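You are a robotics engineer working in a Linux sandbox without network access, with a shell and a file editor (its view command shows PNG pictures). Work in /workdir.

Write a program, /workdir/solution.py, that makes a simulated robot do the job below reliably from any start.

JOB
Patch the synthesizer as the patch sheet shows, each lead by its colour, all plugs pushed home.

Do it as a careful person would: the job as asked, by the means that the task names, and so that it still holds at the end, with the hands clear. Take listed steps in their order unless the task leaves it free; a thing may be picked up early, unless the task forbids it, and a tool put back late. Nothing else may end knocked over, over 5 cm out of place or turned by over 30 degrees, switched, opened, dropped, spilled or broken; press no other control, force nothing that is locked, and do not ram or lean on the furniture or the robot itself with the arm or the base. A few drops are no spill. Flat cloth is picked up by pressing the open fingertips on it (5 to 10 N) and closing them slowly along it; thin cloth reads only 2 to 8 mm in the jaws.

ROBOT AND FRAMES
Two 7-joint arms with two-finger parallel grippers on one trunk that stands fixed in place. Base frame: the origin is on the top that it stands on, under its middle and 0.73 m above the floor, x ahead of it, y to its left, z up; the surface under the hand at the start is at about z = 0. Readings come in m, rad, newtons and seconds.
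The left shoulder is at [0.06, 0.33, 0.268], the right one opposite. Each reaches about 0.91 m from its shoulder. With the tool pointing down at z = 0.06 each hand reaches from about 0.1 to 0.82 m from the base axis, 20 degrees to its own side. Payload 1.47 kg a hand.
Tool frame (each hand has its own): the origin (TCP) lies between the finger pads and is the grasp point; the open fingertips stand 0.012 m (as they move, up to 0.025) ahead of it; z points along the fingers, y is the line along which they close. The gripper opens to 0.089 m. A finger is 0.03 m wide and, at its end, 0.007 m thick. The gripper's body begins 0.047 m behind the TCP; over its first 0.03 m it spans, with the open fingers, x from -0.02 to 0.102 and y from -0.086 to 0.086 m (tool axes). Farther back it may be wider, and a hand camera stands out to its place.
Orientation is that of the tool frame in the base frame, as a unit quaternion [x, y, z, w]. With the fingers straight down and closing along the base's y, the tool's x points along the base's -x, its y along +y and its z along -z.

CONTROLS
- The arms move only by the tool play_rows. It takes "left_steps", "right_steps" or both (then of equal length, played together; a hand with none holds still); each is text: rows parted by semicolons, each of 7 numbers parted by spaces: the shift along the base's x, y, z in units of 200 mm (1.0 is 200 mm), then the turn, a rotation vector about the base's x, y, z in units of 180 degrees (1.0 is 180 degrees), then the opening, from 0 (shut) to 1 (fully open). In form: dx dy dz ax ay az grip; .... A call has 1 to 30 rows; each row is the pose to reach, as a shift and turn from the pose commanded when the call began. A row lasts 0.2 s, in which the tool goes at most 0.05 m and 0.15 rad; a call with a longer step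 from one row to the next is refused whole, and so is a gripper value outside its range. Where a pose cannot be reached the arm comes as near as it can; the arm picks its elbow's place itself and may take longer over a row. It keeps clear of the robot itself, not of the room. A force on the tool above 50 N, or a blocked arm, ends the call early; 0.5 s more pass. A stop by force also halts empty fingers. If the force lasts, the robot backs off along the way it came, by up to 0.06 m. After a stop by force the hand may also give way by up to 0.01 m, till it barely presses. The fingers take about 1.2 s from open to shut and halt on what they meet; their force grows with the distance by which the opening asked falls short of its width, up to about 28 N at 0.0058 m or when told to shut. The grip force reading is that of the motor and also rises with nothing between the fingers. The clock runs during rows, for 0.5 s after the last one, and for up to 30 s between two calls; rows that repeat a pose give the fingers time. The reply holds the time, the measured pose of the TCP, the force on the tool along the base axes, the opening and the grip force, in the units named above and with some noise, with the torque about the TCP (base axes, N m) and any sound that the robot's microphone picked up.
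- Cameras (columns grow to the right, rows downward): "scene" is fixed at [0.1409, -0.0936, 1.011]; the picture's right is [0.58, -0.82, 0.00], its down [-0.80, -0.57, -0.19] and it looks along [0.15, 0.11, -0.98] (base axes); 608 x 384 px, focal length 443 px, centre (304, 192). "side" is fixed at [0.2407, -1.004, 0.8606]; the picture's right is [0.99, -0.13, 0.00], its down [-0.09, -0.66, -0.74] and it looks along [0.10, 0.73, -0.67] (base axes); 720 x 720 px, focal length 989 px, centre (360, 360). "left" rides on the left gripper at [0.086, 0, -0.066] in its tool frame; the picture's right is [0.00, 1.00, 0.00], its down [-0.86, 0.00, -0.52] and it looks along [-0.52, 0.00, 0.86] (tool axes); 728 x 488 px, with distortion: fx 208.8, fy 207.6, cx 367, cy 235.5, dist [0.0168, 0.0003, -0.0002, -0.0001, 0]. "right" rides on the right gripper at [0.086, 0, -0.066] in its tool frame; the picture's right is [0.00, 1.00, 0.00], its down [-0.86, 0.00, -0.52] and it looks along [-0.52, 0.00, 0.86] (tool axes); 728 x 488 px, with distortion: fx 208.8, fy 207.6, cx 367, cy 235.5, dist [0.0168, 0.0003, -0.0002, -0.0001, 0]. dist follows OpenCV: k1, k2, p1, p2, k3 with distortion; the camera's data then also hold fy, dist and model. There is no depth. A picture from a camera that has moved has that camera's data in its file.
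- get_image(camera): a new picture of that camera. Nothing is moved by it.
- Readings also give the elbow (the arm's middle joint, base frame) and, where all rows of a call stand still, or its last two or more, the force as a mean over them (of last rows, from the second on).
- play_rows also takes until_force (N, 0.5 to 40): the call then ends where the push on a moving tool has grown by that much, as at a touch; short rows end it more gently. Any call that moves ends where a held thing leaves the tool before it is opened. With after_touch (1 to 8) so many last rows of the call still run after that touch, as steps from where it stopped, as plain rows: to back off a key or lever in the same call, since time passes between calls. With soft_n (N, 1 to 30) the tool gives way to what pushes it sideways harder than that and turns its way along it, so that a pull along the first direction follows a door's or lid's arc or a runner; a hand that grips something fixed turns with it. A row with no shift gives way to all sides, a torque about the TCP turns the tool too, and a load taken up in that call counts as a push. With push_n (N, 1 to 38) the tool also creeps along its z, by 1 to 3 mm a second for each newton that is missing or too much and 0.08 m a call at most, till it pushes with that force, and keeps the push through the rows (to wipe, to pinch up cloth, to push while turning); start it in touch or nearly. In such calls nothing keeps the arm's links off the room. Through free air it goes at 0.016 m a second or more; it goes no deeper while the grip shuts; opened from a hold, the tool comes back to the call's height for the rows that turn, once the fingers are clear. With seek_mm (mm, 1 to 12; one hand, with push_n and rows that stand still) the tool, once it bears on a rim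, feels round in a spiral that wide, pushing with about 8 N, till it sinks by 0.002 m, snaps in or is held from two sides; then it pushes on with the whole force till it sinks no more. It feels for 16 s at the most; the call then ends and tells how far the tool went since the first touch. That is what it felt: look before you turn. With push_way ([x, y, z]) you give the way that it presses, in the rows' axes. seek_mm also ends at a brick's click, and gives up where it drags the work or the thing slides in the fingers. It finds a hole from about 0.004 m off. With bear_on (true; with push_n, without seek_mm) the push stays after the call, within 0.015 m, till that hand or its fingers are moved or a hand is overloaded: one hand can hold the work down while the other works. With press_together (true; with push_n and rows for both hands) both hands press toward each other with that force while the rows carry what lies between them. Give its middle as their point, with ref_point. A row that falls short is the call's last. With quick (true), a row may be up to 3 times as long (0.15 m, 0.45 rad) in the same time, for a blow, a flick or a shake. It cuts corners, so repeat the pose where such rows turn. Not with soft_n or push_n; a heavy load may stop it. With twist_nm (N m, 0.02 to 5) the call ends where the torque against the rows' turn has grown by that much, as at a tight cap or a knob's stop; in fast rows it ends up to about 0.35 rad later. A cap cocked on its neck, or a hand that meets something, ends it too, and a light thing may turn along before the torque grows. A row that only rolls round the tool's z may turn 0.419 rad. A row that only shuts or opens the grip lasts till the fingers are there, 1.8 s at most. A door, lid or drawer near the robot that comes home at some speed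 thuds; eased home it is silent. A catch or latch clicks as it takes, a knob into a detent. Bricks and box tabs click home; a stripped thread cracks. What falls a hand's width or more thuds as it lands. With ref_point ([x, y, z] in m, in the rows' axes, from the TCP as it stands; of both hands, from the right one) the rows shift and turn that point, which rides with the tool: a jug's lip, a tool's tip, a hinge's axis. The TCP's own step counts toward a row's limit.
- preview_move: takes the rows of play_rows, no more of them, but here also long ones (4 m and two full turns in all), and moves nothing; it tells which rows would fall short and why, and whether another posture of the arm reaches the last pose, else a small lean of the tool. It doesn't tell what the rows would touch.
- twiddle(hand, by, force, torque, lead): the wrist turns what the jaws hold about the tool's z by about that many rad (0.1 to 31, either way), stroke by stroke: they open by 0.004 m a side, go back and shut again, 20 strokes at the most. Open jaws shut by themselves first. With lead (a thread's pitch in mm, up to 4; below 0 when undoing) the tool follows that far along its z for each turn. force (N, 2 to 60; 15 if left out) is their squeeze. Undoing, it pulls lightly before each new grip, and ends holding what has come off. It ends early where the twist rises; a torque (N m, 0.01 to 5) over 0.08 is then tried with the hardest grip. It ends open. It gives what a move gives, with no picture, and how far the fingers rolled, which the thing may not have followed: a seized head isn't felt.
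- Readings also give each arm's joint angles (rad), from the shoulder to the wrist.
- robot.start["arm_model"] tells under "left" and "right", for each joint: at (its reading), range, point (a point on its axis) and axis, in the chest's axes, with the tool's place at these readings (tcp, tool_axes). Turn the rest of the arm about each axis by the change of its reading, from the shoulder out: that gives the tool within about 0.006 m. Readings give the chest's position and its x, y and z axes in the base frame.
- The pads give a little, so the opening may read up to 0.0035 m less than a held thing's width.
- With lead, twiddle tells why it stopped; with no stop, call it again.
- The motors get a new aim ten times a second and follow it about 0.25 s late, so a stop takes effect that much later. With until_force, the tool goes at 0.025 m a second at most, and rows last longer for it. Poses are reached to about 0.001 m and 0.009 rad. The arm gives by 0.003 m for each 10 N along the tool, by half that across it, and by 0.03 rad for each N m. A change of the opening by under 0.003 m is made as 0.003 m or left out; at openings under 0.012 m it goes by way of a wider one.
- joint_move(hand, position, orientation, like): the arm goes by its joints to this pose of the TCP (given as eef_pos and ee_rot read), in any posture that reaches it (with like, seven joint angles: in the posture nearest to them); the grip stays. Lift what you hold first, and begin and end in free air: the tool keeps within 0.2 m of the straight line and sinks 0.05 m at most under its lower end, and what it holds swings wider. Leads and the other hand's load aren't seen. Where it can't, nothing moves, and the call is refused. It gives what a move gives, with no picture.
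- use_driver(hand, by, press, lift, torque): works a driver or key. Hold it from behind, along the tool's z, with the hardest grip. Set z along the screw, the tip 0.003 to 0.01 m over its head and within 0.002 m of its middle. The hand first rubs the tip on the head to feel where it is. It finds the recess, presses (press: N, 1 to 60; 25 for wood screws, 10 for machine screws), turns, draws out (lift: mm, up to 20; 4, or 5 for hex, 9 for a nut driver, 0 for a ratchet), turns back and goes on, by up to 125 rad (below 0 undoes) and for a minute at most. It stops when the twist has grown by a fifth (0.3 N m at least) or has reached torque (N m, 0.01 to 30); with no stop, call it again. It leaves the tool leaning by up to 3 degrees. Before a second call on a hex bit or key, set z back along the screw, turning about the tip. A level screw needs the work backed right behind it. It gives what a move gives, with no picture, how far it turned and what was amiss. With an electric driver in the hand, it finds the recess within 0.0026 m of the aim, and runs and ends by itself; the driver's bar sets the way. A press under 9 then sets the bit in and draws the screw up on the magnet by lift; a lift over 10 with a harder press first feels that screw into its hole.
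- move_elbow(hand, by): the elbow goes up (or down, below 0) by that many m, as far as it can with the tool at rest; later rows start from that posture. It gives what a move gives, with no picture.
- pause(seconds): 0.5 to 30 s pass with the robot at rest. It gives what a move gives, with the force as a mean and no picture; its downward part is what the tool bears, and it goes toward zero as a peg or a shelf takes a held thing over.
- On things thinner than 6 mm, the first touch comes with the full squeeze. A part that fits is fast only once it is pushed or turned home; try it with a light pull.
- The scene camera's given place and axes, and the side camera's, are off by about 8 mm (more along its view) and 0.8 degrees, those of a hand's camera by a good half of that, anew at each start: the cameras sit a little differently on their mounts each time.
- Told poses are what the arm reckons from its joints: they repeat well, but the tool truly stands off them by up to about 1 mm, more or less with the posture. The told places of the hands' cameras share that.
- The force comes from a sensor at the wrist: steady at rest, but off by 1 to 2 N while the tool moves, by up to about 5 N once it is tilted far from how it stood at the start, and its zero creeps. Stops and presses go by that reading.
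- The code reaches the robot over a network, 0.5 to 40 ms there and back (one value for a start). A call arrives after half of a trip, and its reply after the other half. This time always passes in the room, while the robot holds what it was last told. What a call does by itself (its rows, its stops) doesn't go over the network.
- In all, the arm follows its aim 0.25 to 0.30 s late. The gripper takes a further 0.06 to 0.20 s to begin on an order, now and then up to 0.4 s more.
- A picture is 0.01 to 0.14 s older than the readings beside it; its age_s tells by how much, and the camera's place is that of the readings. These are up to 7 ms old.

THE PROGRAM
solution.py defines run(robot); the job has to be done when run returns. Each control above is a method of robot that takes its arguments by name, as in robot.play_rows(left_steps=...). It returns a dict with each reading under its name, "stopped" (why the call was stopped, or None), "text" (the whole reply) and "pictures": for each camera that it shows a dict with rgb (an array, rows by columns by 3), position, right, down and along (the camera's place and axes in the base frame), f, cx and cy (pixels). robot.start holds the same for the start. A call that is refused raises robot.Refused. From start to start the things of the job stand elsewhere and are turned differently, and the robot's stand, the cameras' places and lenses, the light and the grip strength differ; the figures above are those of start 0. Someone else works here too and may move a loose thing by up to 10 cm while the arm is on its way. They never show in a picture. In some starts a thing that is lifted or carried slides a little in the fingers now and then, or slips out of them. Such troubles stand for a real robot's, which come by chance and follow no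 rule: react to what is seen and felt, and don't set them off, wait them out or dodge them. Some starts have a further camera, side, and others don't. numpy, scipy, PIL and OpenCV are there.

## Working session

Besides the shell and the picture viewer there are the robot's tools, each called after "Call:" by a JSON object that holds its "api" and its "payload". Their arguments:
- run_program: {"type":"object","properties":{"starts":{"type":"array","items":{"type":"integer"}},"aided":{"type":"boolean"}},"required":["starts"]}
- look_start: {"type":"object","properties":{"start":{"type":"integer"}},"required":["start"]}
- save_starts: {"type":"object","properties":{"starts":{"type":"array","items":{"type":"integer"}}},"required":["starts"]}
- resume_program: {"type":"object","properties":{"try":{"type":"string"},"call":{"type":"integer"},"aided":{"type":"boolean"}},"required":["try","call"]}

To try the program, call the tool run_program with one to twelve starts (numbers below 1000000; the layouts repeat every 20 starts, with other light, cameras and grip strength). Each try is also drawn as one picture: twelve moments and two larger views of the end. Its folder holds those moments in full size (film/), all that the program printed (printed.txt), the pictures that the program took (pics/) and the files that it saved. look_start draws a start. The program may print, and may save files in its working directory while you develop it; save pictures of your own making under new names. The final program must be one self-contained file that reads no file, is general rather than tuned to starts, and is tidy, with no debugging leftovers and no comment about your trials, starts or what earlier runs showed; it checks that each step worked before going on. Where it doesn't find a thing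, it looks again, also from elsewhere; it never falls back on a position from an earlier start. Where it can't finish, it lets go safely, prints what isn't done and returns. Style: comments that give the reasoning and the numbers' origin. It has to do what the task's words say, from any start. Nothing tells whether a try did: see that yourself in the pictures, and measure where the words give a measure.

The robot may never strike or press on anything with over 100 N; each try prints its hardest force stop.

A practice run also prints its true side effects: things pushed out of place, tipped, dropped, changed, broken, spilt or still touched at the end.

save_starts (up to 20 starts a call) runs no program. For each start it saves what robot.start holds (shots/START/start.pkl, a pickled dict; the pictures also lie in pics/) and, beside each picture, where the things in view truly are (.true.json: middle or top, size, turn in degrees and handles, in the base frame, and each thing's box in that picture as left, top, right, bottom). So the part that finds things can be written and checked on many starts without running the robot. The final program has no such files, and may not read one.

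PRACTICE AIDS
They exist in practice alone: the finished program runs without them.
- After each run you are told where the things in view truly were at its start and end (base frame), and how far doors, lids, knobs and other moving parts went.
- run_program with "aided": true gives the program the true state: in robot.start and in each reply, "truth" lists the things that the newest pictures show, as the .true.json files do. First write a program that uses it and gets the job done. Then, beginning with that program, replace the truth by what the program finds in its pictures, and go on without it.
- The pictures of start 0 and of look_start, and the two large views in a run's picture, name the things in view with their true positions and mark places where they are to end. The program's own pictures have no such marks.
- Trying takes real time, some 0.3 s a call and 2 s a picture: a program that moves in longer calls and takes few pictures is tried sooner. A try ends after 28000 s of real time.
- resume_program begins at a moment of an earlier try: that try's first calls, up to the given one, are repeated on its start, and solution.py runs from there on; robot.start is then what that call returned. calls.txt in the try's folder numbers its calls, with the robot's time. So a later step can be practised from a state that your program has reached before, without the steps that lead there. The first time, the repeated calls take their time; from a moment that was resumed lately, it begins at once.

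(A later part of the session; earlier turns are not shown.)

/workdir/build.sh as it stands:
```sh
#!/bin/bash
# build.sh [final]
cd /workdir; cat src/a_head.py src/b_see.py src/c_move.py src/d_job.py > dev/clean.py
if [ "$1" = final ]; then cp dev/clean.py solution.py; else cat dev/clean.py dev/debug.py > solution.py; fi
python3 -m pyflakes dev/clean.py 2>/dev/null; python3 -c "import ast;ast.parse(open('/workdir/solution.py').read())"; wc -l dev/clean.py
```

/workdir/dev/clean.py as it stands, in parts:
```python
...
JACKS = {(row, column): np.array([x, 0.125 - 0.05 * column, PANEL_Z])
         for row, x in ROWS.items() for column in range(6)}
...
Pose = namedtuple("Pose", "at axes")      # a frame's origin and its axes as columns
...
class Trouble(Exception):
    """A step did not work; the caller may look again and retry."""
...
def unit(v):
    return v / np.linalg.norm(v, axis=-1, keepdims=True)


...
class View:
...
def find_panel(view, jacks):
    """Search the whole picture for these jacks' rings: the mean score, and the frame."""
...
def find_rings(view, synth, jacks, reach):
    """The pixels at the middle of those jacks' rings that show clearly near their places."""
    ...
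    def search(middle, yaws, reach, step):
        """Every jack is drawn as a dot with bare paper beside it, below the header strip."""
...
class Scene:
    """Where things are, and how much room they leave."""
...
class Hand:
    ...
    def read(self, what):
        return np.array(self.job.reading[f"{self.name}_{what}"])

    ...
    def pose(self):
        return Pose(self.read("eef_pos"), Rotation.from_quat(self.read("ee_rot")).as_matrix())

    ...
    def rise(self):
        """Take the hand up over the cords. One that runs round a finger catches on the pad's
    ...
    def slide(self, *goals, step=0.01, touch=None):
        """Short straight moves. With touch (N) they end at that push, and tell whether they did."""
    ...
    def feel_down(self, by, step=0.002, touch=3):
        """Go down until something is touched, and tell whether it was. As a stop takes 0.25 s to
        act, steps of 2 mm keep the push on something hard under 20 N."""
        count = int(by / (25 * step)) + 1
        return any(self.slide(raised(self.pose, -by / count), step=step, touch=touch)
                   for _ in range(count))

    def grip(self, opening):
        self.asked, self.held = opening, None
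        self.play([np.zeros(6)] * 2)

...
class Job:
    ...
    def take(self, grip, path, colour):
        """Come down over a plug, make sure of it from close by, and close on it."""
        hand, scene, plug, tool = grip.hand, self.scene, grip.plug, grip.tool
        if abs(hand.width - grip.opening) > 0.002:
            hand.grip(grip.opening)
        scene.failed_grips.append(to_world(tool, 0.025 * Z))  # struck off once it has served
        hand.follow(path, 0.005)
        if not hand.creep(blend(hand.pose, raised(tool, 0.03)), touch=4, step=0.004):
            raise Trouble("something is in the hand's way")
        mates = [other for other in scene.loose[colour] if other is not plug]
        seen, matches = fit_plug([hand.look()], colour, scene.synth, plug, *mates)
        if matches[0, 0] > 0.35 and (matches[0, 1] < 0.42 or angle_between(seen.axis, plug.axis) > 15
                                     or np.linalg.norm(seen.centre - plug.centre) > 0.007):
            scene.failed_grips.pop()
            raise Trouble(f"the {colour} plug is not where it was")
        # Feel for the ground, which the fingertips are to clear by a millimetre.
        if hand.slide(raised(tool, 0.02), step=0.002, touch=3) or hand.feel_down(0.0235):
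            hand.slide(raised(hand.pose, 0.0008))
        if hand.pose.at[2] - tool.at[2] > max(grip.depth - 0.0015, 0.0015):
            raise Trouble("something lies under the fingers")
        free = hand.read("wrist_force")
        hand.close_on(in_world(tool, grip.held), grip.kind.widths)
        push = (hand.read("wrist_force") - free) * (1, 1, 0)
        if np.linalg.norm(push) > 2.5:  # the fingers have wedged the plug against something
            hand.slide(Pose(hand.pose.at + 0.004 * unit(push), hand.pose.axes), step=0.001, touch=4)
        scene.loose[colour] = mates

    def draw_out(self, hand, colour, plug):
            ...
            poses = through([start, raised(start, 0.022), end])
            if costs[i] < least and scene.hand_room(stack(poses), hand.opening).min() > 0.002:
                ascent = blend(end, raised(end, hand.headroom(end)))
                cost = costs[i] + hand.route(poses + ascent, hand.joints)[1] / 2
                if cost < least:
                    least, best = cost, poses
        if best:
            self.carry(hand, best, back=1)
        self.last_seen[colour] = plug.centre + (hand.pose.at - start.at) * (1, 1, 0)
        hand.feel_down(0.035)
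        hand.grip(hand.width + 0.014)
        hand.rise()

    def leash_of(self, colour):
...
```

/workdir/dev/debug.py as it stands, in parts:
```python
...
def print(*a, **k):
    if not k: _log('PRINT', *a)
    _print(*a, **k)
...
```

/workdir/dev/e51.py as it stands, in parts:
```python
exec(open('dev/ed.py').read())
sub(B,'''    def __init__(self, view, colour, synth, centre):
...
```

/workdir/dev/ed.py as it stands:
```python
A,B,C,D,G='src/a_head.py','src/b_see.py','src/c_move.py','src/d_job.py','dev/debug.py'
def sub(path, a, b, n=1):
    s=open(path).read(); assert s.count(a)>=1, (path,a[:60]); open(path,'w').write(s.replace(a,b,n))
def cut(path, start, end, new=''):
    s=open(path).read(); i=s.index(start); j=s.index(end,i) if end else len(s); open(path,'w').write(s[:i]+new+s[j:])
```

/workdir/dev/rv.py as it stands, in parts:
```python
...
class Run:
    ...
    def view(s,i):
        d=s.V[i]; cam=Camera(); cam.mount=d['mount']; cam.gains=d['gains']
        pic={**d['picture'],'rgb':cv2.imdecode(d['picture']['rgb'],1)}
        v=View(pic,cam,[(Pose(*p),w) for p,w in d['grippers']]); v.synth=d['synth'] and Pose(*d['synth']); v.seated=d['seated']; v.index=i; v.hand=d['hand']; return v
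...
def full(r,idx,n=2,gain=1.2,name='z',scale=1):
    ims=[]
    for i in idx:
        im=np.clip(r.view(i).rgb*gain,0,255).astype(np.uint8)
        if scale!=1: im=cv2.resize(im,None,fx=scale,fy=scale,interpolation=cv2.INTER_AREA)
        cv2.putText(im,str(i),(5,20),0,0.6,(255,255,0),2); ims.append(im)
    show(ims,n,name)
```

Call:
{"api": "resume_program", "payload": {"try": "033_start103", "call": 443}}

```text
start 103: the program ran to its end; ended at 1921 s after 534 calls; force stops 0; side effects: none; picture: runs/034_start103/film.png
truly, at the start (base frame, m): yellow synthesizer lead middle [0.415, -0.181, 0.013]; yellow synthesizer plug middle [0.274, -0.159, 0.017], turned -90.0 degrees; yellow synthesizer plug middle [0.274, -0.203, 0.017], turned -90.0 degrees; green synthesizer lead middle [0.415, 0.344, 0.013]; green synthesizer plug middle [0.274, 0.366, 0.017], turned -90.0 degrees; green synthesizer plug middle [0.274, 0.322, 0.017], turned -90.0 degrees; red synthesizer lead middle [0.415, -0.276, 0.013]; red synthesizer plug middle [0.274, -0.254, 0.017], turned -90.0 degrees; red synthesizer plug middle [0.274, -0.298, 0.017], turned -90.0 degrees; blue synthesizer lead middle [0.415, 0.249, 0.013]; blue synthesizer plug middle [0.274, 0.271, 0.017], turned -90.0 degrees; blue synthesizer plug middle [0.274, 0.227, 0.017], turned -90.0 degrees; desktop synthesizer middle [0.37, 0.034, 0.045], turned -90.0 degrees; synthesizer kit board middle [0.37, 0.034, 0.005], turned -90.0 degrees; patch sheet middle [0.645, 0.027, 0.133], turned -90.0 degrees
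truly, at the end (base frame, m): yellow synthesizer lead middle [0.39, 0.015, 0.126]; yellow synthesizer plug middle [0.366, 0.109, 0.076], turned -128.0 degrees; yellow synthesizer plug middle [0.311, -0.091, 0.076], turned -110.0 degrees; green synthesizer lead middle [0.404, -0.029, 0.119]; green synthesizer plug middle [0.365, -0.091, 0.076], turned -124.0 degrees; green synthesizer plug middle [0.311, 0.009, 0.076], turned -38.0 degrees; red synthesizer lead middle [0.393, 0.107, 0.108]; red synthesizer plug middle [0.366, 0.009, 0.076], turned -76.0 degrees; red synthesizer plug middle [0.311, 0.159, 0.076], turned 18.0 degrees; blue synthesizer lead middle [0.4, 0.081, 0.122]; blue synthesizer plug middle [0.366, 0.159, 0.076], turned 55.0 degrees; blue synthesizer plug middle [0.311, 0.059, 0.076], turned -22.0 degrees
Trouble: something lies under the fingers.
Trouble: the plug slipped out of the grip.
[]
```

```bash
cd /workdir; ./sm 034_start103 | cut -c1-200; for s in 0 1 2 3 4; do ./sg 034_start103 $s 'SNAP|<- find_loose|<- choose|<- take|PRINT' 200 | cut -c1-200; done; ./rs 033_start209 9
```

```text
== 034_start103
0@883 blue g-r draw_out 
1@962 blue g-l "Trouble: something lies under the fingers." 
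2@1020 blue g-l draw_out 
3@1100 blue g-l regrip  t1168 the held thing left the tool "Trouble: the plug slipped out of the grip." 
4@1182 blue g-l regrip IN2 s ssnap 
5@1355 blue g-l regrip OUT0 s ssnap 
6@1512 yellow d-r IN5 s ssnap 
7@1622 yellow g-r draw_out 
8@1697 yellow g-r regrip OUT1 s x push_home snap inspect "[]" END 
SNAP 0 clock 883.6
<- find_loose 14.7s ['c[0.2817 0.2266 0.0165] ax[-0.996 -0.094 -0. ]', 'c[0.2739 0.2404 0.0165] ax[-0.956 -0.295 0. ]']
<- choose_direct 0.2s None
<- choose_grip 1.8s right c[0.2739 0.2404 0.0165] ax[-0.956 -0.295 0. ] open 0.054 cost 7.56 held [-0.0149 0. 0.025 ] [-1. 0. 0.] q [ 0.98 0.77 0.3 1.51 -0.27 0.9 -0.36]
<- take 14.2s c[0.2804 0.2341 0.0165] ax[ 0.165 -0.986 0. ]
SNAP 1 clock 962.5
<- find_loose 13.6s ['c[0.1982 0.1984 0.0165] ax[-0.998 -0.053 0.013]', 'c[0.1946 0.161 0.0135] ax[-0.873 -0.478 -0.098]']
<- choose_direct 0.2s None
<- choose_grip 0.6s left c[0.1946 0.161 0.0135] ax[-0.873 -0.478 -0.098] open 0.023 cost 3.47 held [ 0.0092 -0. 0.0196] [ 0.98 0. -0.21] q [ 1.09 -0.03 -0. 2.74 -0.36 0.92 -1.28]
<- take TROUBLE something lies under the fingers []
PRINT Trouble: something lies under the fingers.
SNAP 2 clock 1020.9
<- find_loose 15.2s ['c[0.1938 0.1654 0.0136] ax[-0.899 -0.438 0.005]', 'c[0.1981 0.1994 0.016 ] ax[-0.996 -0.045 0.075]']
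<- choose_direct 0.2s None
<- choose_grip 2.8s left c[0.1938 0.1654 0.0136] ax[-0.899 -0.438 0.005] open 0.014 cost 6.25 held [-0.036 -0. 0.0168] [1. 0. 0.] q [ 1.04 -0.06 -0. 2.77 -0.04 0.87 -1.62]
<- take 13.0s c[0.193 0.1669 0.0144] ax[-0.901 -0.433 0.008]
SNAP 3 clock 1100.3
<- find_loose 13.5s ['c[0.1739 0.1952 0.0075] ax[-0.996 -0.093 -0. ]', 'c[0.1788 0.1392 0.0075] ax[-0.824 -0.566 -0. ]']
<- choose_direct 0.2s None
<- choose_grip 1.0s left c[0.1788 0.1392 0.0075] ax[-0.824 -0.566 -0. ] open 0.030 cost 4.23 held [-0.0134 -0. 0.0188] [-0.91 -0. -0.42] q [ 2.07 -0.3 -0.9 2.92 -0.92 0.85 2.73]
<- take 14.7s c[0.1793 0.1385 0.0075] ax[-0.74 -0.673 0. ]
PRINT Trouble: the plug slipped out of the grip.
SNAP 4 clock 1182.4
<- find_loose 17.1s ['c[0.183 0.1465 0.0069] ax[-0.753 -0.653 -0.076]', 'c[0.171 0.1921 0.0075] ax[-0.997 -0.078 -0. ]']
<- choose_direct 0.2s None
<- choose_grip 2.7s left c[0.171 0.1921 0.0075] ax[-0.997 -0.078 -0. ] open 0.023 cost 7.67 held [-0.0062 -0. 0.0221] [ 0.91 -0. 0.42] q [ 0.07 -0.24 0.6 2.92 0.49 0.87 -2.97]
<- take 9.9s c[0.171 0.1945 0.0075] ax[-0.998 0.062 0. ]
033_start209 clock 1323.2 [('663', 'play_rows')]
```

Call:
{"api": "resume_program", "payload": {"try": "033_start209", "call": 663}}

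```text
start 209: the program ran to its end; ended at 1647 s after 178 calls; force stops 0; side effects: none; picture: runs/035_start209/film.png
truly, at the start (base frame, m): yellow synthesizer lead middle [0.363, -0.208, 0.013]; yellow synthesizer plug middle [0.222, -0.189, 0.017], turned -89.0 degrees; yellow synthesizer plug middle [0.223, -0.233, 0.017], turned -89.0 degrees; green synthesizer lead middle [0.353, 0.317, 0.013]; green synthesizer plug middle [0.212, 0.336, 0.017], turned -89.0 degrees; green synthesizer plug middle [0.213, 0.292, 0.017], turned -89.0 degrees; red synthesizer lead middle [0.365, -0.303, 0.013]; red synthesizer plug middle [0.224, -0.284, 0.017], turned -89.0 degrees; red synthesizer plug middle [0.225, -0.328, 0.017], turned -89.0 degrees; blue synthesizer lead middle [0.354, 0.222, 0.013]; blue synthesizer plug middle [0.214, 0.241, 0.017], turned -89.0 degrees; blue synthesizer plug middle [0.215, 0.197, 0.017], turned -89.0 degrees; patch sheet middle [0.595, 0.027, 0.133], turned -90.0 degrees; desktop synthesizer middle [0.314, 0.006, 0.045], turned -89.0 degrees; synthesizer kit board middle [0.314, 0.006, 0.005], turned -89.0 degrees
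truly, at the end (base frame, m): yellow synthesizer lead middle [0.261, 0.005, 0.117]; yellow synthesizer plug middle [0.308, 0.081, 0.076], turned -141.0 degrees; yellow synthesizer plug middle [0.257, -0.12, 0.076], turned -162.0 degrees; green synthesizer lead middle [0.35, -0.065, 0.118]; green synthesizer plug middle [0.312, -0.119, 0.076], turned -152.0 degrees; green synthesizer plug middle [0.256, -0.02, 0.076], turned -25.0 degrees; red synthesizer lead middle [0.337, 0.088, 0.128]; red synthesizer plug middle [0.31, -0.019, 0.076], turned -84.0 degrees; red synthesizer plug middle [0.253, 0.13, 0.076], turned 22.0 degrees; blue synthesizer lead middle [0.342, 0.052, 0.16]; blue synthesizer plug middle [0.308, 0.131, 0.076], turned 71.0 degrees; blue synthesizer plug middle [0.254, 0.03, 0.076], turned -35.0 degrees
The left hand is held back on its way up.
The left hand is held back on its way up.
[]
```

```bash
cd /workdir; ./sm 035_start209 | cut -c1-260;  ./sg 035_start209 0 . 330 | sed -n '/^find_hole/,$p' | sed -E "s/q \[[^]]*\]//; s/'head pan, tilt: [^']*',? ?//" | grep -v '^joint\|fit_plug' | cut -c1-150 | head -50
```

```text
== 035_start209
0@1323 yellow g-r regrip OUT1 s x push_home inspect push_home snap "The left hand is held back on its way up." "The left hand is held back on its way up." inspect "[]" END 
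find_hole ('OUT', 1)
play_ r #80 t1474 [0.3081, 0.0811, 0.1397]  F [-0.1, 0.4, 0.0] w 0.0149 4 
play_ r #81 t1480 [0.3082, 0.0808, 0.1271]  F [-0.5, -0.3, 3.4] w 0.0149 8 
<- find_hole 11.9s True
NOTE t1482 ['the right tool went since the first touch: [-0.0003, -0.0003, -0.0074]', 'stopped in row 5 (right hand): it sank and bears again, or is h
play_ r #82 t1482 [0.3079, 0.0804, 0.1188]  F [0.4, 0.4, 0.8] w 0.0149 ['the right tool went since the first touch: [-0.0003, -0.0003, -0.0074]', 'sto
play_ r #83 t1500 [0.3084, 0.0803, 0.1175]  F [-3.1, 3.6, 8.2] w 0.0149 ['the right tool went since the first touch: [0.0004, -0.0006, -0.0012]']
play_ r #84 t1501 [0.3083, 0.0802, 0.1175]  F [0.0, 0.3, 0.0] w 0.0259 
push_home ('OUT', 1)
play_ r #86 t1503 [0.3089, 0.0809, 0.1489]  F [-0.1, 0.5, 0.0] w 0.0259 
play_ r #87 t1504 [0.309, 0.0809, 0.1488]  F [-0.1, 0.5, 0.1] w 0.0108 
play_ r #88 t1509 [0.3085, 0.083, 0.1316]  F [-2.0, -0.1, 28.8] w 0.0097 
play_ r #89 t1511 [0.3081, 0.0826, 0.1321]  F [-0.2, 0.4, 0.0] w 0.0257 
play_ r #91 t1513 [0.3081, 0.0812, 0.148]  F [0.1, 0.3, 0.1] w 0.0257 
play_ r #92 t1514 [0.308, 0.0811, 0.1479]  F [0.0, 0.5, 0.0] w 0.0105 
play_ r #93 t1519 [0.308, 0.0824, 0.1315]  F [-1.1, -1.0, 39.2] w 0.0105 
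play_ r #94 t1521 [0.3078, 0.082, 0.1322]  F [-0.1, 0.6, 0.0] w 0.0259 
leave yellow
play_ r #96 t1523 [0.3077, 0.0818, 0.1402]  F [-0.2, 0.3, 0.1] w 0.0359 
view 6 right [ 0.29 -0.004 0.209]
play_ r #97 t1525 [0.3015, 0.0473, 0.1517]  F [-0.1, 0.6, 0.0] w 0.0359 3 
play_ r #98 t1530 [0.3018, 0.0476, 0.243]  F [0.1, 0.1, 0.1] w 0.0359 3 
play_ r #99 t1533 [0.3012, 0.0468, 0.31]  F [-0.1, 0.5, -0.1] w 0.0359 3 
TRUTH []
TRUTH []
inspect
view 7 right [0.224 0.006 0.42 ]
view 8 left [0.13 0.131 0.33 ]
view 9 left [0.236 0.21 0.332]
view 10 right [ 0.128 -0.119 0.333]
view 11 right [ 0.191 -0.182 0.334]
play_ l #119 t1567 [0.5613, 0.3298, 0.5727]  F [1.5, -1.1, -0.3] w 0.0359 
push_home ('OUT', 1)
play_ l #127 t1577 [0.3078, 0.0808, 0.1488]  F [1.4, 1.2, -0.9] w 0.0359 
play_ l #128 t1579 [0.308, 0.081, 0.149]  F [1.8, 1.9, -0.7] w 0.0119 
NOTE t1584 ['heard: snap']
play_ l #129 t1584 [0.3144, 0.0802, 0.1276]  F [0.7, 1.9, 28.9] w 0.0105 ['heard: snap']
play_ l #130 t1586 [0.3145, 0.0803, 0.1284]  F [0.9, 0.4, -1.5] w 0.0251 
leave yellow
play_ l #132 t1588 [0.3147, 0.0801, 0.1368]  F [1.1, 0.3, -1.3] w 0.0351 
view 12 left [0.403 0.081 0.203]
play_ l #133 t1590 [0.3496, 0.0805, 0.1482]  F [0.0, 0.1, -1.4] w 0.0356 3 
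play_ l #134 t1593 [0.3495, 0.0804, 0.1883]  F [0.2, 0.6, -2.3] w 0.0351 3 [r7 TOUCH']
play_ l #135 t1595 [0.3502, 0.0809, 0.1483]  F [1.2, 0.7, -1.0] w 0.0351 8 
PRINT The left hand is held back on its way up.
play_ l #136 t1597 [0.3659, 0.0803, 0.1479]  F [-0.1, 0.2, -1.1] w 0.0351 3 [r3 TOUCH']
play_ l #137 t1598 [0.3641, 0.0806, 0.168]  F [-1.0, 0.0, -1.9] w 0.0351 3 [r4 TOUCH']
play_ l #138 t1600 [0.3673, 0.0795, 0.148]  F [-0.5, 0.2, -1.0] w 0.0356 8 
PRINT The left hand is held back on its way up.
play_ l #139 t1604 [0.3002, 0.0816, 0.1477]  F [1.4, 0.7, -1.2] w 0.0351 3 
```

```bash
cd /workdir; ./build.sh; cat > dev/t48.py <<'E'
exec(open('/workdir/dev/rv.py').read())
import collections,re
class J(Job):
    def __init__(s): s.scene=Scene()
for name in ['032_start108']:
    r=Run(name); log=open(r.dir+'/log.txt').read()
    idx=[int(x) for x in re.findall(r'view (\d+) [^\n]*\n[^\n]*find_loose',log)]
    for i in idx:
        v=r.view(i); free=[j for j in JACKS if j not in v.seated]
        sc,s=find_panel(v,free); rings=find_rings(v,s,free,0.008)
        print(i,len(free),'score %.2f'%sc,np.round(1000*(s.at-v.synth.at)),len(rings),len(find_rings(v,v.synth,free,0.008)),[j for j in free if j not in rings])
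    full(r,[idx[0],idx[6]],2)
E
python3 dev/t48.py
```

```text
2173 dev/clean.py
18 12 score 0.74 [0. 0. 0.] 8 8 [('OUT', 1), ('OUT', 2), ('OUT', 3), ('OUT', 4)]
25 11 score 0.75 [0. 0. 0.] 7 7 [('IN', 1), ('IN', 2), ('IN', 3), ('IN', 4)]
32 10 score 0.73 [0. 2. 0.] 6 6 [('IN', 1), ('IN', 2), ('IN', 3), ('IN', 4)]
39 9 score 0.71 [0. 0. 0.] 6 6 [('OUT', 1), ('OUT', 2), ('OUT', 4)]
46 8 score 0.71 [0. 0. 0.] 5 5 [('OUT', 1), ('OUT', 2), ('OUT', 4)]
53 7 score 0.67 [0. 0. 0.] 4 4 [('OUT', 1), ('OUT', 2), ('OUT', 4)]
58 7 score 0.66 [0. 0. 0.] 4 4 [('OUT', 1), ('OUT', 2), ('OUT', 4)]
65 6 score 0.65 [0. 0. 0.] 3 3 [('OUT', 1), ('OUT', 2), ('OUT', 4)]
72 5 score 0.74 [0. 0. 0.] 2 2 [('OUT', 4), ('IN', 1), ('IN', 4)]
77 5 score 0.63 [0. 0. 0.] 2 2 [('OUT', 1), ('OUT', 2), ('OUT', 4)]
```

View /workdir/mine/z.png

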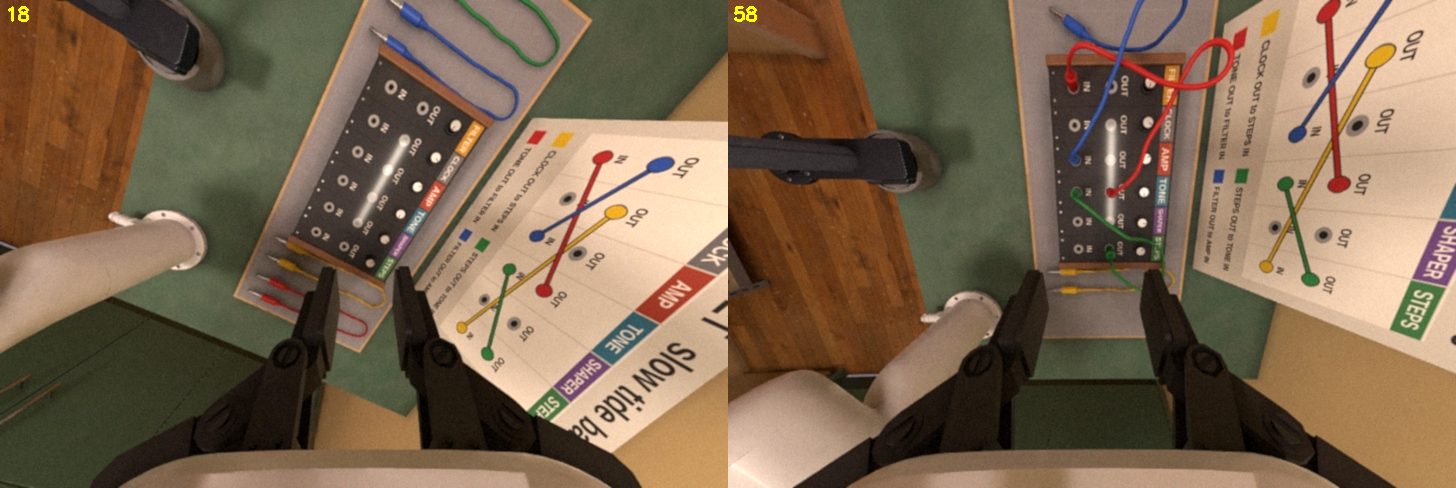

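```bash
cd /workdir; for s in 202 204 207 210 219; do ./sm 033_start$s | grep -E '==|Trouble|tugged' | cut -c1-330; done
```

```text
== 033_start202
9@1358 yellow g-r draw_out  t1439 the held thing left the tool "Trouble: the plug slipped out of the grip." lay_down "Laying the yellow plug down: the plug slipped out of the grip." 
== 033_start204
2@379 green d-l  t440 the held thing left the tool "Trouble: the plug slipped out of the grip." 
== 033_start207
8@1209 yellow g-r "Trouble: the right hand did not close on the plug." 
10@1344 yellow g-r regrip  t1411 the held thing left the tool "Trouble: the plug slipped out of the grip." 
== 033_start210
8@1280 yellow g-l draw_out  t1351 the held thing left the tool "Trouble: the plug slipped out of the grip." 
9@1365 yellow g-l regrip "Trouble: the left arm finds no way for the plug." lay_down "Laying the yellow plug down: the left arm finds no way for the plug." 
== 033_start219
8@1149 yellow g-l draw_out "A cord has tugged at the hand." 
9@1225 yellow g-l draw_out "A cord has tugged at the hand." 
10@1299 yellow g-l draw_out "A cord has tugged at the hand." 
11@1375 yellow g-l draw_out "A cord has tugged at the hand." 
```

```bash
cd /workdir; f(){ ./sg $1 $2 . 330 | sed -E "s/q \[[^]]*\]//; s/'head pan, tilt: [^']*',? ?//"; }; f 033_start210 9 | grep -v '^joint\|fit_plug\|^view' | cut -c1-170 | head -40; for s in 8 9 10 11 12; do f 033_start219 $s | grep -E 'SNAP|<- find_loose|<- choose' | cut -c1-170;  f 033_start219 $s | sed -n '/^draw_out/,$p' | grep -E '^play' | head -3 | cut -c1-100; done
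```

```text
SNAP 9 clock 1365.0
plug_in yellow
find_loose yellow
<- find_loose 13.4s ['c[ 0.2182 -0.2429 0.0179] ax[-0.88 -0.454 -0.139]']
TRUTH []
choose_grip
<- choose_grip 0.9s left c[ 0.2182 -0.2429 0.0179] ax[-0.88 -0.454 -0.139] open 0.030 cost 3.60 held [-0.0001 -0. 0.0181] [-0.98 -0. 0.22] 
take yellow
play_ l #623 t1410 [0.56, 0.3298, 0.5727]  F [-0.3, -1.5, -0.4] w 0.03 
play_ l #632 t1427 [0.2276, -0.2392, 0.0667]  F [-0.3, 0.4, -0.5] w 0.03 4 
play_ l #633 t1428 [0.2279, -0.2392, 0.0576]  F [-0.4, 0.1, -0.4] w 0.03 3 
play_ l #634 t1432 [0.2285, -0.2397, 0.0361]  F [-0.8, 0.4, 0.5] w 0.03 3 [r13 TOUCH']
play_ l #635 t1433 [0.2283, -0.2398, 0.0367]  F [0.4, 0.7, -0.3] w 0.03 
play_ l #636 t1434 [0.2284, -0.2398, 0.0366]  F [0.3, 0.5, -0.6] w 0.0152 
<- take 12.7s c[ 0.2196 -0.245 0.0178] ax[-0.805 -0.574 -0.148]
TRUTH []
regrip yellow
play_ r #637 t1436 [0.5606, -0.3302, 0.5724]  F [1.4, -0.1, 0.0] w 0.0399 
<- regrip TROUBLE the left arm finds no way for the plug 
<- plug_in TROUBLE the left arm finds no way for the plug 
PRINT Trouble: the left arm finds no way for the plug.
let_go yellow
let_go yellow
lay_down yellow
<- lay_down TROUBLE the left arm finds no way for the plug 
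PRINT Laying the yellow plug down: the left arm finds no way for the plug.
play_ l #638 t1439 [0.2287, -0.2402, 0.0367]  F [0.0, 0.4, 0.5] w 0.0149 3 [r3 TOUCH']
play_ l #639 t1440 [0.2287, -0.2402, 0.0366]  F [0.0, 0.4, -0.4] w 0.0307 
play_ l #640 t1445 [0.2331, -0.2307, 0.1287]  F [-0.4, 0.4, -0.6] w 0.0307 3 
play_ l #641 t1449 [0.241, -0.2204, 0.2208]  F [0.1, 0.1, -0.4] w 0.0307 3 
play_ l #642 t1454 [0.247, -0.208, 0.3116]  F [-0.1, 0.3, -0.5] w 0.0307 3 
SNAP 8 clock 1149.3
<- find_loose 11.7s ['c[ 0.2764 -0.1981 0.0164] ax[-0.98 -0.136 -0.142]']
<- choose_grip 0.4s left c[ 0.2764 -0.1981 0.0164] ax[-0.98 -0.136 -0.142] open 0.054 cost 6.58 held [-0.0147 0. 0.0271] [ 0.99 -0. -0.14] 
play_ l #535 t1209 [0.2867, -0.2168, 0.0405]  F [0.4, -4.0, 0.3] w 0.0374 3.5 [r2 TOUCH']
play_ l #536 t1210 [0.2867, -0.2168, 0.0405]  F [0.4, -4.0, 0.2] w 0.0374 8 
play_ l #537 t1211 [0.2867, -0.2168, 0.0405]  F [0.1, -4.0, 0.4] w 0.0374 3 [r2 TOUCH']
SNAP 9 clock 1225.5
<- find_loose 9.9s ['c[ 0.2827 -0.1985 0.0166] ax[-0.98 -0.129 -0.154]']
<- choose_grip 0.9s left c[ 0.2827 -0.1985 0.0166] ax[-0.98 -0.129 -0.154] open 0.054 cost 6.58 held [-0.0147 0. 0.0271] [ 0.99 -0. -0.14] 
play_ l #573 t1283 [0.2926, -0.2164, 0.0406]  F [0.4, -3.9, -1.2] w 0.0374 3.5 [r2 TOUCH']
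play_ l #574 t1284 [0.2926, -0.2164, 0.0408]  F [-0.1, -4.2, -0.8] w 0.0374 8 
play_ l #575 t1285 [0.2928, -0.2165, 0.0405]  F [0.0, -2.3, 0.6] w 0.0371 3 [r2 TOUCH']
SNAP 10 clock 1299.5
<- find_loose 15.7s ['c[ 0.2876 -0.1977 0.0175] ax[-0.981 -0.115 -0.155]']
<- choose_grip 0.4s left c[ 0.2876 -0.1977 0.0175] ax[-0.981 -0.115 -0.155] open 0.054 cost 6.58 held [-0.0147 0. 0.0271] [ 0.99 -0. -0.14] 
play_ l #611 t1359 [0.2979, -0.2159, 0.041]  F [0.4, -3.5, -0.3] w 0.0371 3.5 [r2 TOUCH']
play_ l #612 t1360 [0.2977, -0.2159, 0.0411]  F [0.1, -3.7, -0.3] w 0.0371 8 
play_ l #613 t1361 [0.2978, -0.216, 0.0409]  F [-0.4, -2.4, 0.8] w 0.0371 3 [r3 TOUCH']
SNAP 11 clock 1375.0
<- find_loose 12.3s ['c[ 0.2941 -0.1966 0.0154] ax[-0.981 -0.141 -0.133]']
<- choose_grip 0.2s left c[ 0.2941 -0.1966 0.0154] ax[-0.981 -0.141 -0.133] open 0.054 cost 6.58 held [-0.0147 0. 0.0271] [ 0.99 -0. -0.14] 
play_ l #645 t1425 [0.3033, -0.2166, 0.041]  F [0.8, -4.1, -0.1] w 0.0374 3.5 [r2 TOUCH']
play_ l #646 t1426 [0.3032, -0.2164, 0.0413]  F [0.5, -5.8, -0.7] w 0.0374 8 
play_ l #647 t1427 [0.3034, -0.2165, 0.041]  F [-0.4, -3.9, 0.1] w 0.0374 3 [r3 TOUCH']
SNAP 12 clock 1441.8
<- find_loose 11.1s ['c[ 0.3012 -0.1994 0.015 ] ax[-0.974 -0.142 -0.174]']
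<- choose_grip 0.3s right c[ 0.3012 -0.1994 0.015 ] ax[-0.974 -0.142 -0.174] open 0.054 cost 6.13 held [-0.0144 0. 0.0291] [ 0.96 0. -0.28] 
play_ r #681 t1499 [0.3547, -0.2664, 0.0589]  F [-0.4, 0.4, 0.9] w 0.036 3.5 
play_ r #683 t1502 [0.3689, -0.2802, 0.0587]  F [-0.6, 0.4, 1.0] w 0.036 3.5 
play_ r #685 t1506 [0.3693, -0.2798, 0.0375]  F [-0.4, -0.2, 1.9] w 0.036 3 [r13 TOUCH']
```

```bash
cd /workdir; f(){ ./sg $1 $2 . 330 | sed -E "s/q \[[^]]*\]//; s/'head pan, tilt: [^']*',? ?//"; }; f 033_start219 8 | sed -n '/^take/,$p' | grep -v '^joint' | cut -c1-130 | head -16; cat > dev/t49.py <<'E'
import re,glob,numpy as np
# every draw_out: grip opening, how far it got
for d in sorted(glob.glob('runs/03[1-4]_*')):
    t=open(d+'/log.txt').read()
    for blk in t.split('SNAP ')[1:]:
        if 'draw_out' not in blk: continue
        g=re.search(r'<- choose_grip [\d.]+s (\w+) c\[(.*?)\] ax\[(.*?)\] open ([\d.]+) cost ([\d.]+) held \[(.*?)\]',blk)
        a,b=blk.split('draw_out',1)
        pos=lambda s:[np.array(list(map(float,x.split(',')))) for x in re.findall(r'play_ . #\d+ t\d+ \[(.*?)\]',s)]
        F=re.findall(r'F \[(.*?)\]',a)[-2:]
        p0=pos(a)[-1]; low=[p for p in pos(b) if p[2]<p0[2]+0.035]
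        far=np.linalg.norm((low[-1]-p0)[:2]) if low else 0
        if 'tugged' in b or 'slipped' in b or far<0.03: print(d[5:],blk.split()[0],g.group(1),g.group(4),'held',g.group(6).split()[0],'far %.3f'%far,'tug' if 'tugged' in b else '','slip' if 'slipped' in b else '',F)
        else: print(d[5:],blk.split()[0],g.group(1),g.group(4),'held',g.group(6).split()[0],'ok')
E
python3 dev/t49.py > /tmp/o.txt; grep -v ok$ /tmp/o.txt; grep ok$ /tmp/o.txt | awk '{print $4}' | sort | uniq -c
```

```text
take yellow
play_ l #522 t1183 [0.5607, 0.3292, 0.5719]  F [0.5, -2.4, -0.3] w 0.0539 
play_ l #531 t1200 [0.2869, -0.2153, 0.0717]  F [0.1, -1.4, -0.1] w 0.0539 4 
view 76 left [ 0.289 -0.312 0.131]
<- fit_plug 0.1s ([76], 'yellow', 'c[ 0.2753 -0.1984 0.0164] ax[-0.982 -0.126 -0.142]', [[1.0, 0.97]])
play_ l #532 t1202 [0.2868, -0.215, 0.0612]  F [0.1, -1.0, 0.1] w 0.0539 3 
play_ l #533 t1205 [0.2868, -0.2154, 0.0381]  F [0.5, -1.4, 0.9] w 0.0539 3 
play_ l #534 t1207 [0.2873, -0.2168, 0.0405]  F [0.2, -1.5, 4.3] w 0.0374 
<- take 11.9s c[ 0.2873 -0.2054 0.0165] ax[-0.004 -1. 0. ]
TRUTH []
draw_out yellow
play_ l #535 t1209 [0.2867, -0.2168, 0.0405]  F [0.4, -4.0, 0.3] w 0.0374 3.5 [r2 TOUCH']
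play_ l #536 t1210 [0.2867, -0.2168, 0.0405]  F [0.4, -4.0, 0.2] w 0.0374 8 
PRINT A cord has tugged at the hand.
play_ l #537 t1211 [0.2867, -0.2168, 0.0405]  F [0.1, -4.0, 0.4] w 0.0374 3 [r2 TOUCH']
play_ l #538 t1212 [0.2874, -0.2156, 0.0405]  F [0.4, -1.2, 0.0] w 0.0508 
032_start101 3 right 0.054 held -0.0149 far 0.000  slip ['-0.7, -1.0, 2.2', '-0.3, 0.3, 0.7']
032_start103 6 right 0.054 held -0.0037 far 0.029  slip ['0.0, -0.4, -0.4', '-0.8, -0.1, 3.9']
032_start103 8 right 0.054 held -0. far 0.045  slip ['-0.3, -0.2, -0.2', '-0.7, -0.3, 3.4']
032_start106 7 left 0.054 held -0.0149 far 0.002 tug  ['0.4, -0.6, 2.3', '0.4, -2.5, 2.5']
032_start113 7 left 0.054 held -0.0149 far 0.001 tug  ['0.2, -2.7, 1.0', '0.1, 0.2, 0.8']
032_start118 7 left 0.054 held -0.0149 far 0.002 tug  ['-0.5, -2.2, 2.0', '-1.1, 1.5, 3.8']
032_start118 8 left 0.054 held -0.0147 far 0.002 tug  ['-0.7, 0.4, 2.2', '0.0, -1.4, 5.3']
033_start202 9 right 0.054 held -0.0072 far 0.028  slip ['-0.1, 0.3, -0.4', '0.9, -1.1, 4.8']
033_start203 5 right 0.054 held -0.0149 far 0.001 tug  ['-0.3, -0.1, -0.5', '-0.7, 1.0, 3.1']
033_start203 6 right 0.054 held -0.0149 far 0.001 tug  ['-0.5, -0.4, -0.4', '-0.1, 1.1, 2.2']
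033_start210 8 left 0.023 held 0.0391 far 0.050  slip ['-0.4, -0.2, -0.4', '-0.1, 0.3, -0.4']
033_start215 5 right 0.054 held -0.0149 far 0.001 tug  ['0.7, 0.2, 2.9', '0.5, 1.0, 6.9']
033_start215 6 right 0.054 held -0.0149 far 0.001 tug  ['0.5, 0.0, 2.5', '0.7, 1.5, 6.5']
033_start219 7 left 0.054 held -0.0149 far 0.000   ['0.0, -1.4, 0.1', '0.2, -1.1, 2.1']
033_start219 8 left 0.054 held -0.0147 far 0.001 tug  ['0.5, -1.4, 0.9', '0.2, -1.5, 4.3']
033_start219 9 left 0.054 held -0.0147 far 0.000 tug  ['0.2, -1.5, 0.8', '0.6, -1.9, 4.4']
033_start219 10 left 0.054 held -0.0147 far 0.001 tug  ['0.2, -1.4, 0.8', '0.1, -2.1, 4.4']
033_start219 11 left 0.054 held -0.0147 far 0.002 tug  ['0.6, -1.8, 0.7', '0.1, -3.6, 3.6']
      1 0.014
      7 0.023
     51 0.054
```

```bash
cd /workdir; cat > dev/e52.py <<'E'
exec(open('dev/ed.py').read())
sub(D,'''        push = (hand.read("wrist_force") - free) * (1, 1, 0)
        if np.linalg.norm(push) > 2.5:  # the fingers have wedged the plug against something
            hand.slide(Pose(hand.pose.at + 0.004 * unit(push), hand.pose.axes), step=0.001, touch=4)
''','''        # Closing may press the fingertips on the ground or wedge the plug against something. The
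        # hand gives way to that now, or its easing off would later pass for a tug.
        for _ in range(2):
            push = np.maximum(hand.read("wrist_force") - free, (-np.inf, -np.inf, 0))
            if np.linalg.norm(push) > 1.8:
                hand.slide(Pose(hand.pose.at + 0.003 * unit(push), hand.pose.axes), step=0.001, touch=6)
''',1)
sub(D,'''        self.last_seen[colour] = plug.centre + (hand.pose.at - start.at) * (1, 1, 0)
        hand.feel_down(0.035)
        hand.grip(hand.width + 0.014)
        hand.rise()
''','''        shift = (hand.pose.at - start.at) * (1, 1, 0)
        self.last_seen[colour] = plug.centre + shift
        hand.feel_down(0.035)
        hand.grip(hand.width + 0.014)
        hand.rise()
        if np.linalg.norm(shift) < 0.02:
            raise Trouble(f"the {colour} plug could not be drawn out")
''',1)
E
python3 dev/e52.py; ./rs 033_start219 8;  ./sg 033_start219 7 . 330 | sed -E "s/q \[[^]]*\]//; s/'head pan, tilt: [^']*',? ?//" | sed -n '/<- choose_grip/,$p' | grep -v '^joint' | cut -c1-150 | head -20
```

```text
033_start219 clock 1149.3 [('576', 'play_rows')]
<- choose_grip 1.0s left c[ 0.2749 -0.2018 0.0174] ax[-0.98 -0.146 -0.136] open 0.054 cost 6.28 held [-0.0149 0. 0.0271] [ 0.99 0. -0.14] 
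take yellow
play_ l #486 t1110 [0.5597, 0.3308, 0.5729]  F [0.2, -2.4, -0.5] w 0.0539 
play_ l #495 t1125 [0.286, -0.2186, 0.0715]  F [0.1, -0.9, 0.0] w 0.0539 4 
view 71 left [ 0.303 -0.314 0.131]
<- fit_plug 0.1s ([71], 'yellow', 'c[ 0.274 -0.203 0.0174] ax[-0.977 -0.164 -0.137]', [[1.0, 0.97]])
play_ l #496 t1127 [0.2857, -0.219, 0.061]  F [0.0, -1.2, -0.1] w 0.0539 3 
play_ l #497 t1130 [0.2861, -0.2196, 0.0389]  F [-0.1, -1.2, 1.1] w 0.0539 3 [r13 TOUCH']
play_ l #498 t1131 [0.2863, -0.2196, 0.0397]  F [0.0, -1.4, 0.1] w 0.0539 
NOTE t1132 [r2 the held thing left the tool; the commanded pose is now the measured one']
play_ l #499 t1132 [0.2864, -0.22, 0.0402]  F [0.2, -1.1, 2.1] w 0.036 [r2 the held thing left the tool; the commanded pose is now the measured one']
<- take 16.9s c[ 0.2847 -0.2089 0.0165] ax[ 0.149 -0.989 -0. ]
TRUTH []
draw_out yellow
play_ l #500 t1135 [0.2864, -0.22, 0.0402]  F [0.0, -1.3, 0.8] w 0.036 3 [r3 TOUCH']
play_ l #501 t1136 [0.2864, -0.22, 0.0402]  F [0.2, -1.4, 0.1] w 0.05 
play_ l #502 t1141 [0.2914, -0.2101, 0.1393]  F [0.3, -1.0, -0.3] w 0.05 3 
play_ l #503 t1146 [0.2971, -0.1971, 0.2379]  F [-0.2, -1.7, 0.3] w 0.05 3 
play_ l #504 t1149 [0.3032, -0.1878, 0.3119]  F [0.5, -1.1, 0.2] w 0.05 3 
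TRUTH []
```

```bash
cd /workdir && ls && cat build.sh && cat rs && wc -l src/*.py && cat dev/e52.py
```

```text
build.sh
dev
lg
mine
mont.py
pics
pk
rs
runs
sg
shots
sm
solution.py
src
start0
#!/bin/bash
# build.sh [final]
cd /workdir; cat src/a_head.py src/b_see.py src/c_move.py src/d_job.py > dev/clean.py
if [ "$1" = final ]; then cp dev/clean.py solution.py; else cat dev/clean.py dev/debug.py > solution.py; fi
python3 -m pyflakes dev/clean.py 2>/dev/null; python3 -c "import ast;ast.parse(open('/workdir/solution.py').read())"; wc -l dev/clean.py
#!/bin/bash
# rs RUN SNAP [extra.py]: build a debug solution that resumes from a snapshot; prints the call number
cd /workdir; ./build.sh >/dev/null
python3 - "$@" <<'P'
import sys,glob,pickle
d=glob.glob('/workdir/runs/%s*'%sys.argv[1])[0]; s=pickle.load(open(d+'/snaps.pkl','rb'))[int(sys.argv[2])]
t=open('solution.py').read().replace('_RESUME = None','_RESUME = %r'%pickle.dumps(s))
if len(sys.argv)>3: t+=open(sys.argv[3]).read()
open('solution.py','w').write(t)
n=[l.split() for l in open(d+'/calls.txt')]
print(d.split('/')[-1],'clock',s['clock'],[(a[0],a[3]) for a in n if abs(float(a[1])-s['clock'])<0.06])
P
   139 src/a_head.py
   447 src/b_see.py
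   644 src/c_move.py
   949 src/d_job.py
  2179 total
exec(open('dev/ed.py').read())
sub(D,'''        push = (hand.read("wrist_force") - free) * (1, 1, 0)
        if np.linalg.norm(push) > 2.5:  # the fingers have wedged the plug against something
            hand.slide(Pose(hand.pose.at + 0.004 * unit(push), hand.pose.axes), step=0.001, touch=4)
''','''        # Closing may press the fingertips on the ground or wedge the plug against something. The
        # hand gives way to that now, or its easing off would later pass for a tug.
        for _ in range(2):
            push = np.maximum(hand.read("wrist_force") - free, (-np.inf, -np.inf, 0))
            if np.linalg.norm(push) > 1.8:
                hand.slide(Pose(hand.pose.at + 0.003 * unit(push), hand.pose.axes), step=0.001, touch=6)
''',1)
sub(D,'''        self.last_seen[colour] = plug.centre + (hand.pose.at - start.at) * (1, 1, 0)
        hand.feel_down(0.035)
        hand.grip(hand.width + 0.014)
        hand.rise()
''','''        shift = (hand.pose.at - start.at) * (1, 1, 0)
        self.last_seen[colour] = plug.centre + shift
        hand.feel_down(0.035)
        hand.grip(hand.width + 0.014)
        hand.rise()
        if np.linalg.norm(shift) < 0.02:
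            raise Trouble(f"the {colour} plug could not be drawn out")
''',1)
```

Call:
{"api": "resume_program", "payload": {"try": "033_start219", "call": 576}}

```text
start 219: the program ran to its end; ended at 1446 s after 155 calls; force stops 0; side effects: none; picture: runs/036_start219/film.png
truly, at the start (base frame, m): yellow synthesizer lead middle [0.414, -0.238, 0.013]; yellow synthesizer plug middle [0.274, -0.216, 0.017], turned -90.0 degrees; yellow synthesizer plug middle [0.274, -0.26, 0.017], turned -90.0 degrees; green synthesizer lead middle [0.414, 0.287, 0.013]; green synthesizer plug middle [0.273, 0.309, 0.017], turned -90.0 degrees; green synthesizer plug middle [0.273, 0.265, 0.017], turned -90.0 degrees; red synthesizer lead middle [0.414, -0.333, 0.013]; red synthesizer plug middle [0.274, -0.311, 0.017], turned -90.0 degrees; red synthesizer plug middle [0.274, -0.355, 0.017], turned -90.0 degrees; blue synthesizer lead middle [0.414, 0.192, 0.013]; blue synthesizer plug middle [0.273, 0.214, 0.017], turned -90.0 degrees; blue synthesizer plug middle [0.273, 0.17, 0.017], turned -90.0 degrees; desktop synthesizer middle [0.37, -0.023, 0.045], turned -90.0 degrees; synthesizer kit board middle [0.37, -0.023, 0.005], turned -90.0 degrees; patch sheet middle [0.645, -0.023, 0.133], turned -90.0 degrees
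truly, at the end (base frame, m): yellow synthesizer lead middle [0.392, -0.063, 0.132]; yellow synthesizer plug middle [0.365, 0.052, 0.076], turned 123.0 degrees; yellow synthesizer plug middle [0.31, -0.148, 0.076], turned -122.0 degrees; green synthesizer lead middle [0.397, -0.126, 0.12]; green synthesizer plug middle [0.365, -0.148, 0.076], turned -146.0 degrees; green synthesizer plug middle [0.31, -0.048, 0.076], turned -35.0 degrees; red synthesizer lead middle [0.397, 0.04, 0.111]; red synthesizer plug middle [0.365, -0.048, 0.076], turned -95.0 degrees; red synthesizer plug middle [0.31, 0.102, 0.076], turned 14.0 degrees; blue synthesizer lead middle [0.397, 0.058, 0.11]; blue synthesizer plug middle [0.31, 0.002, 0.076], turned -98.0 degrees; blue synthesizer plug middle [0.365, 0.103, 0.076], turned 5.0 degrees
[]
```

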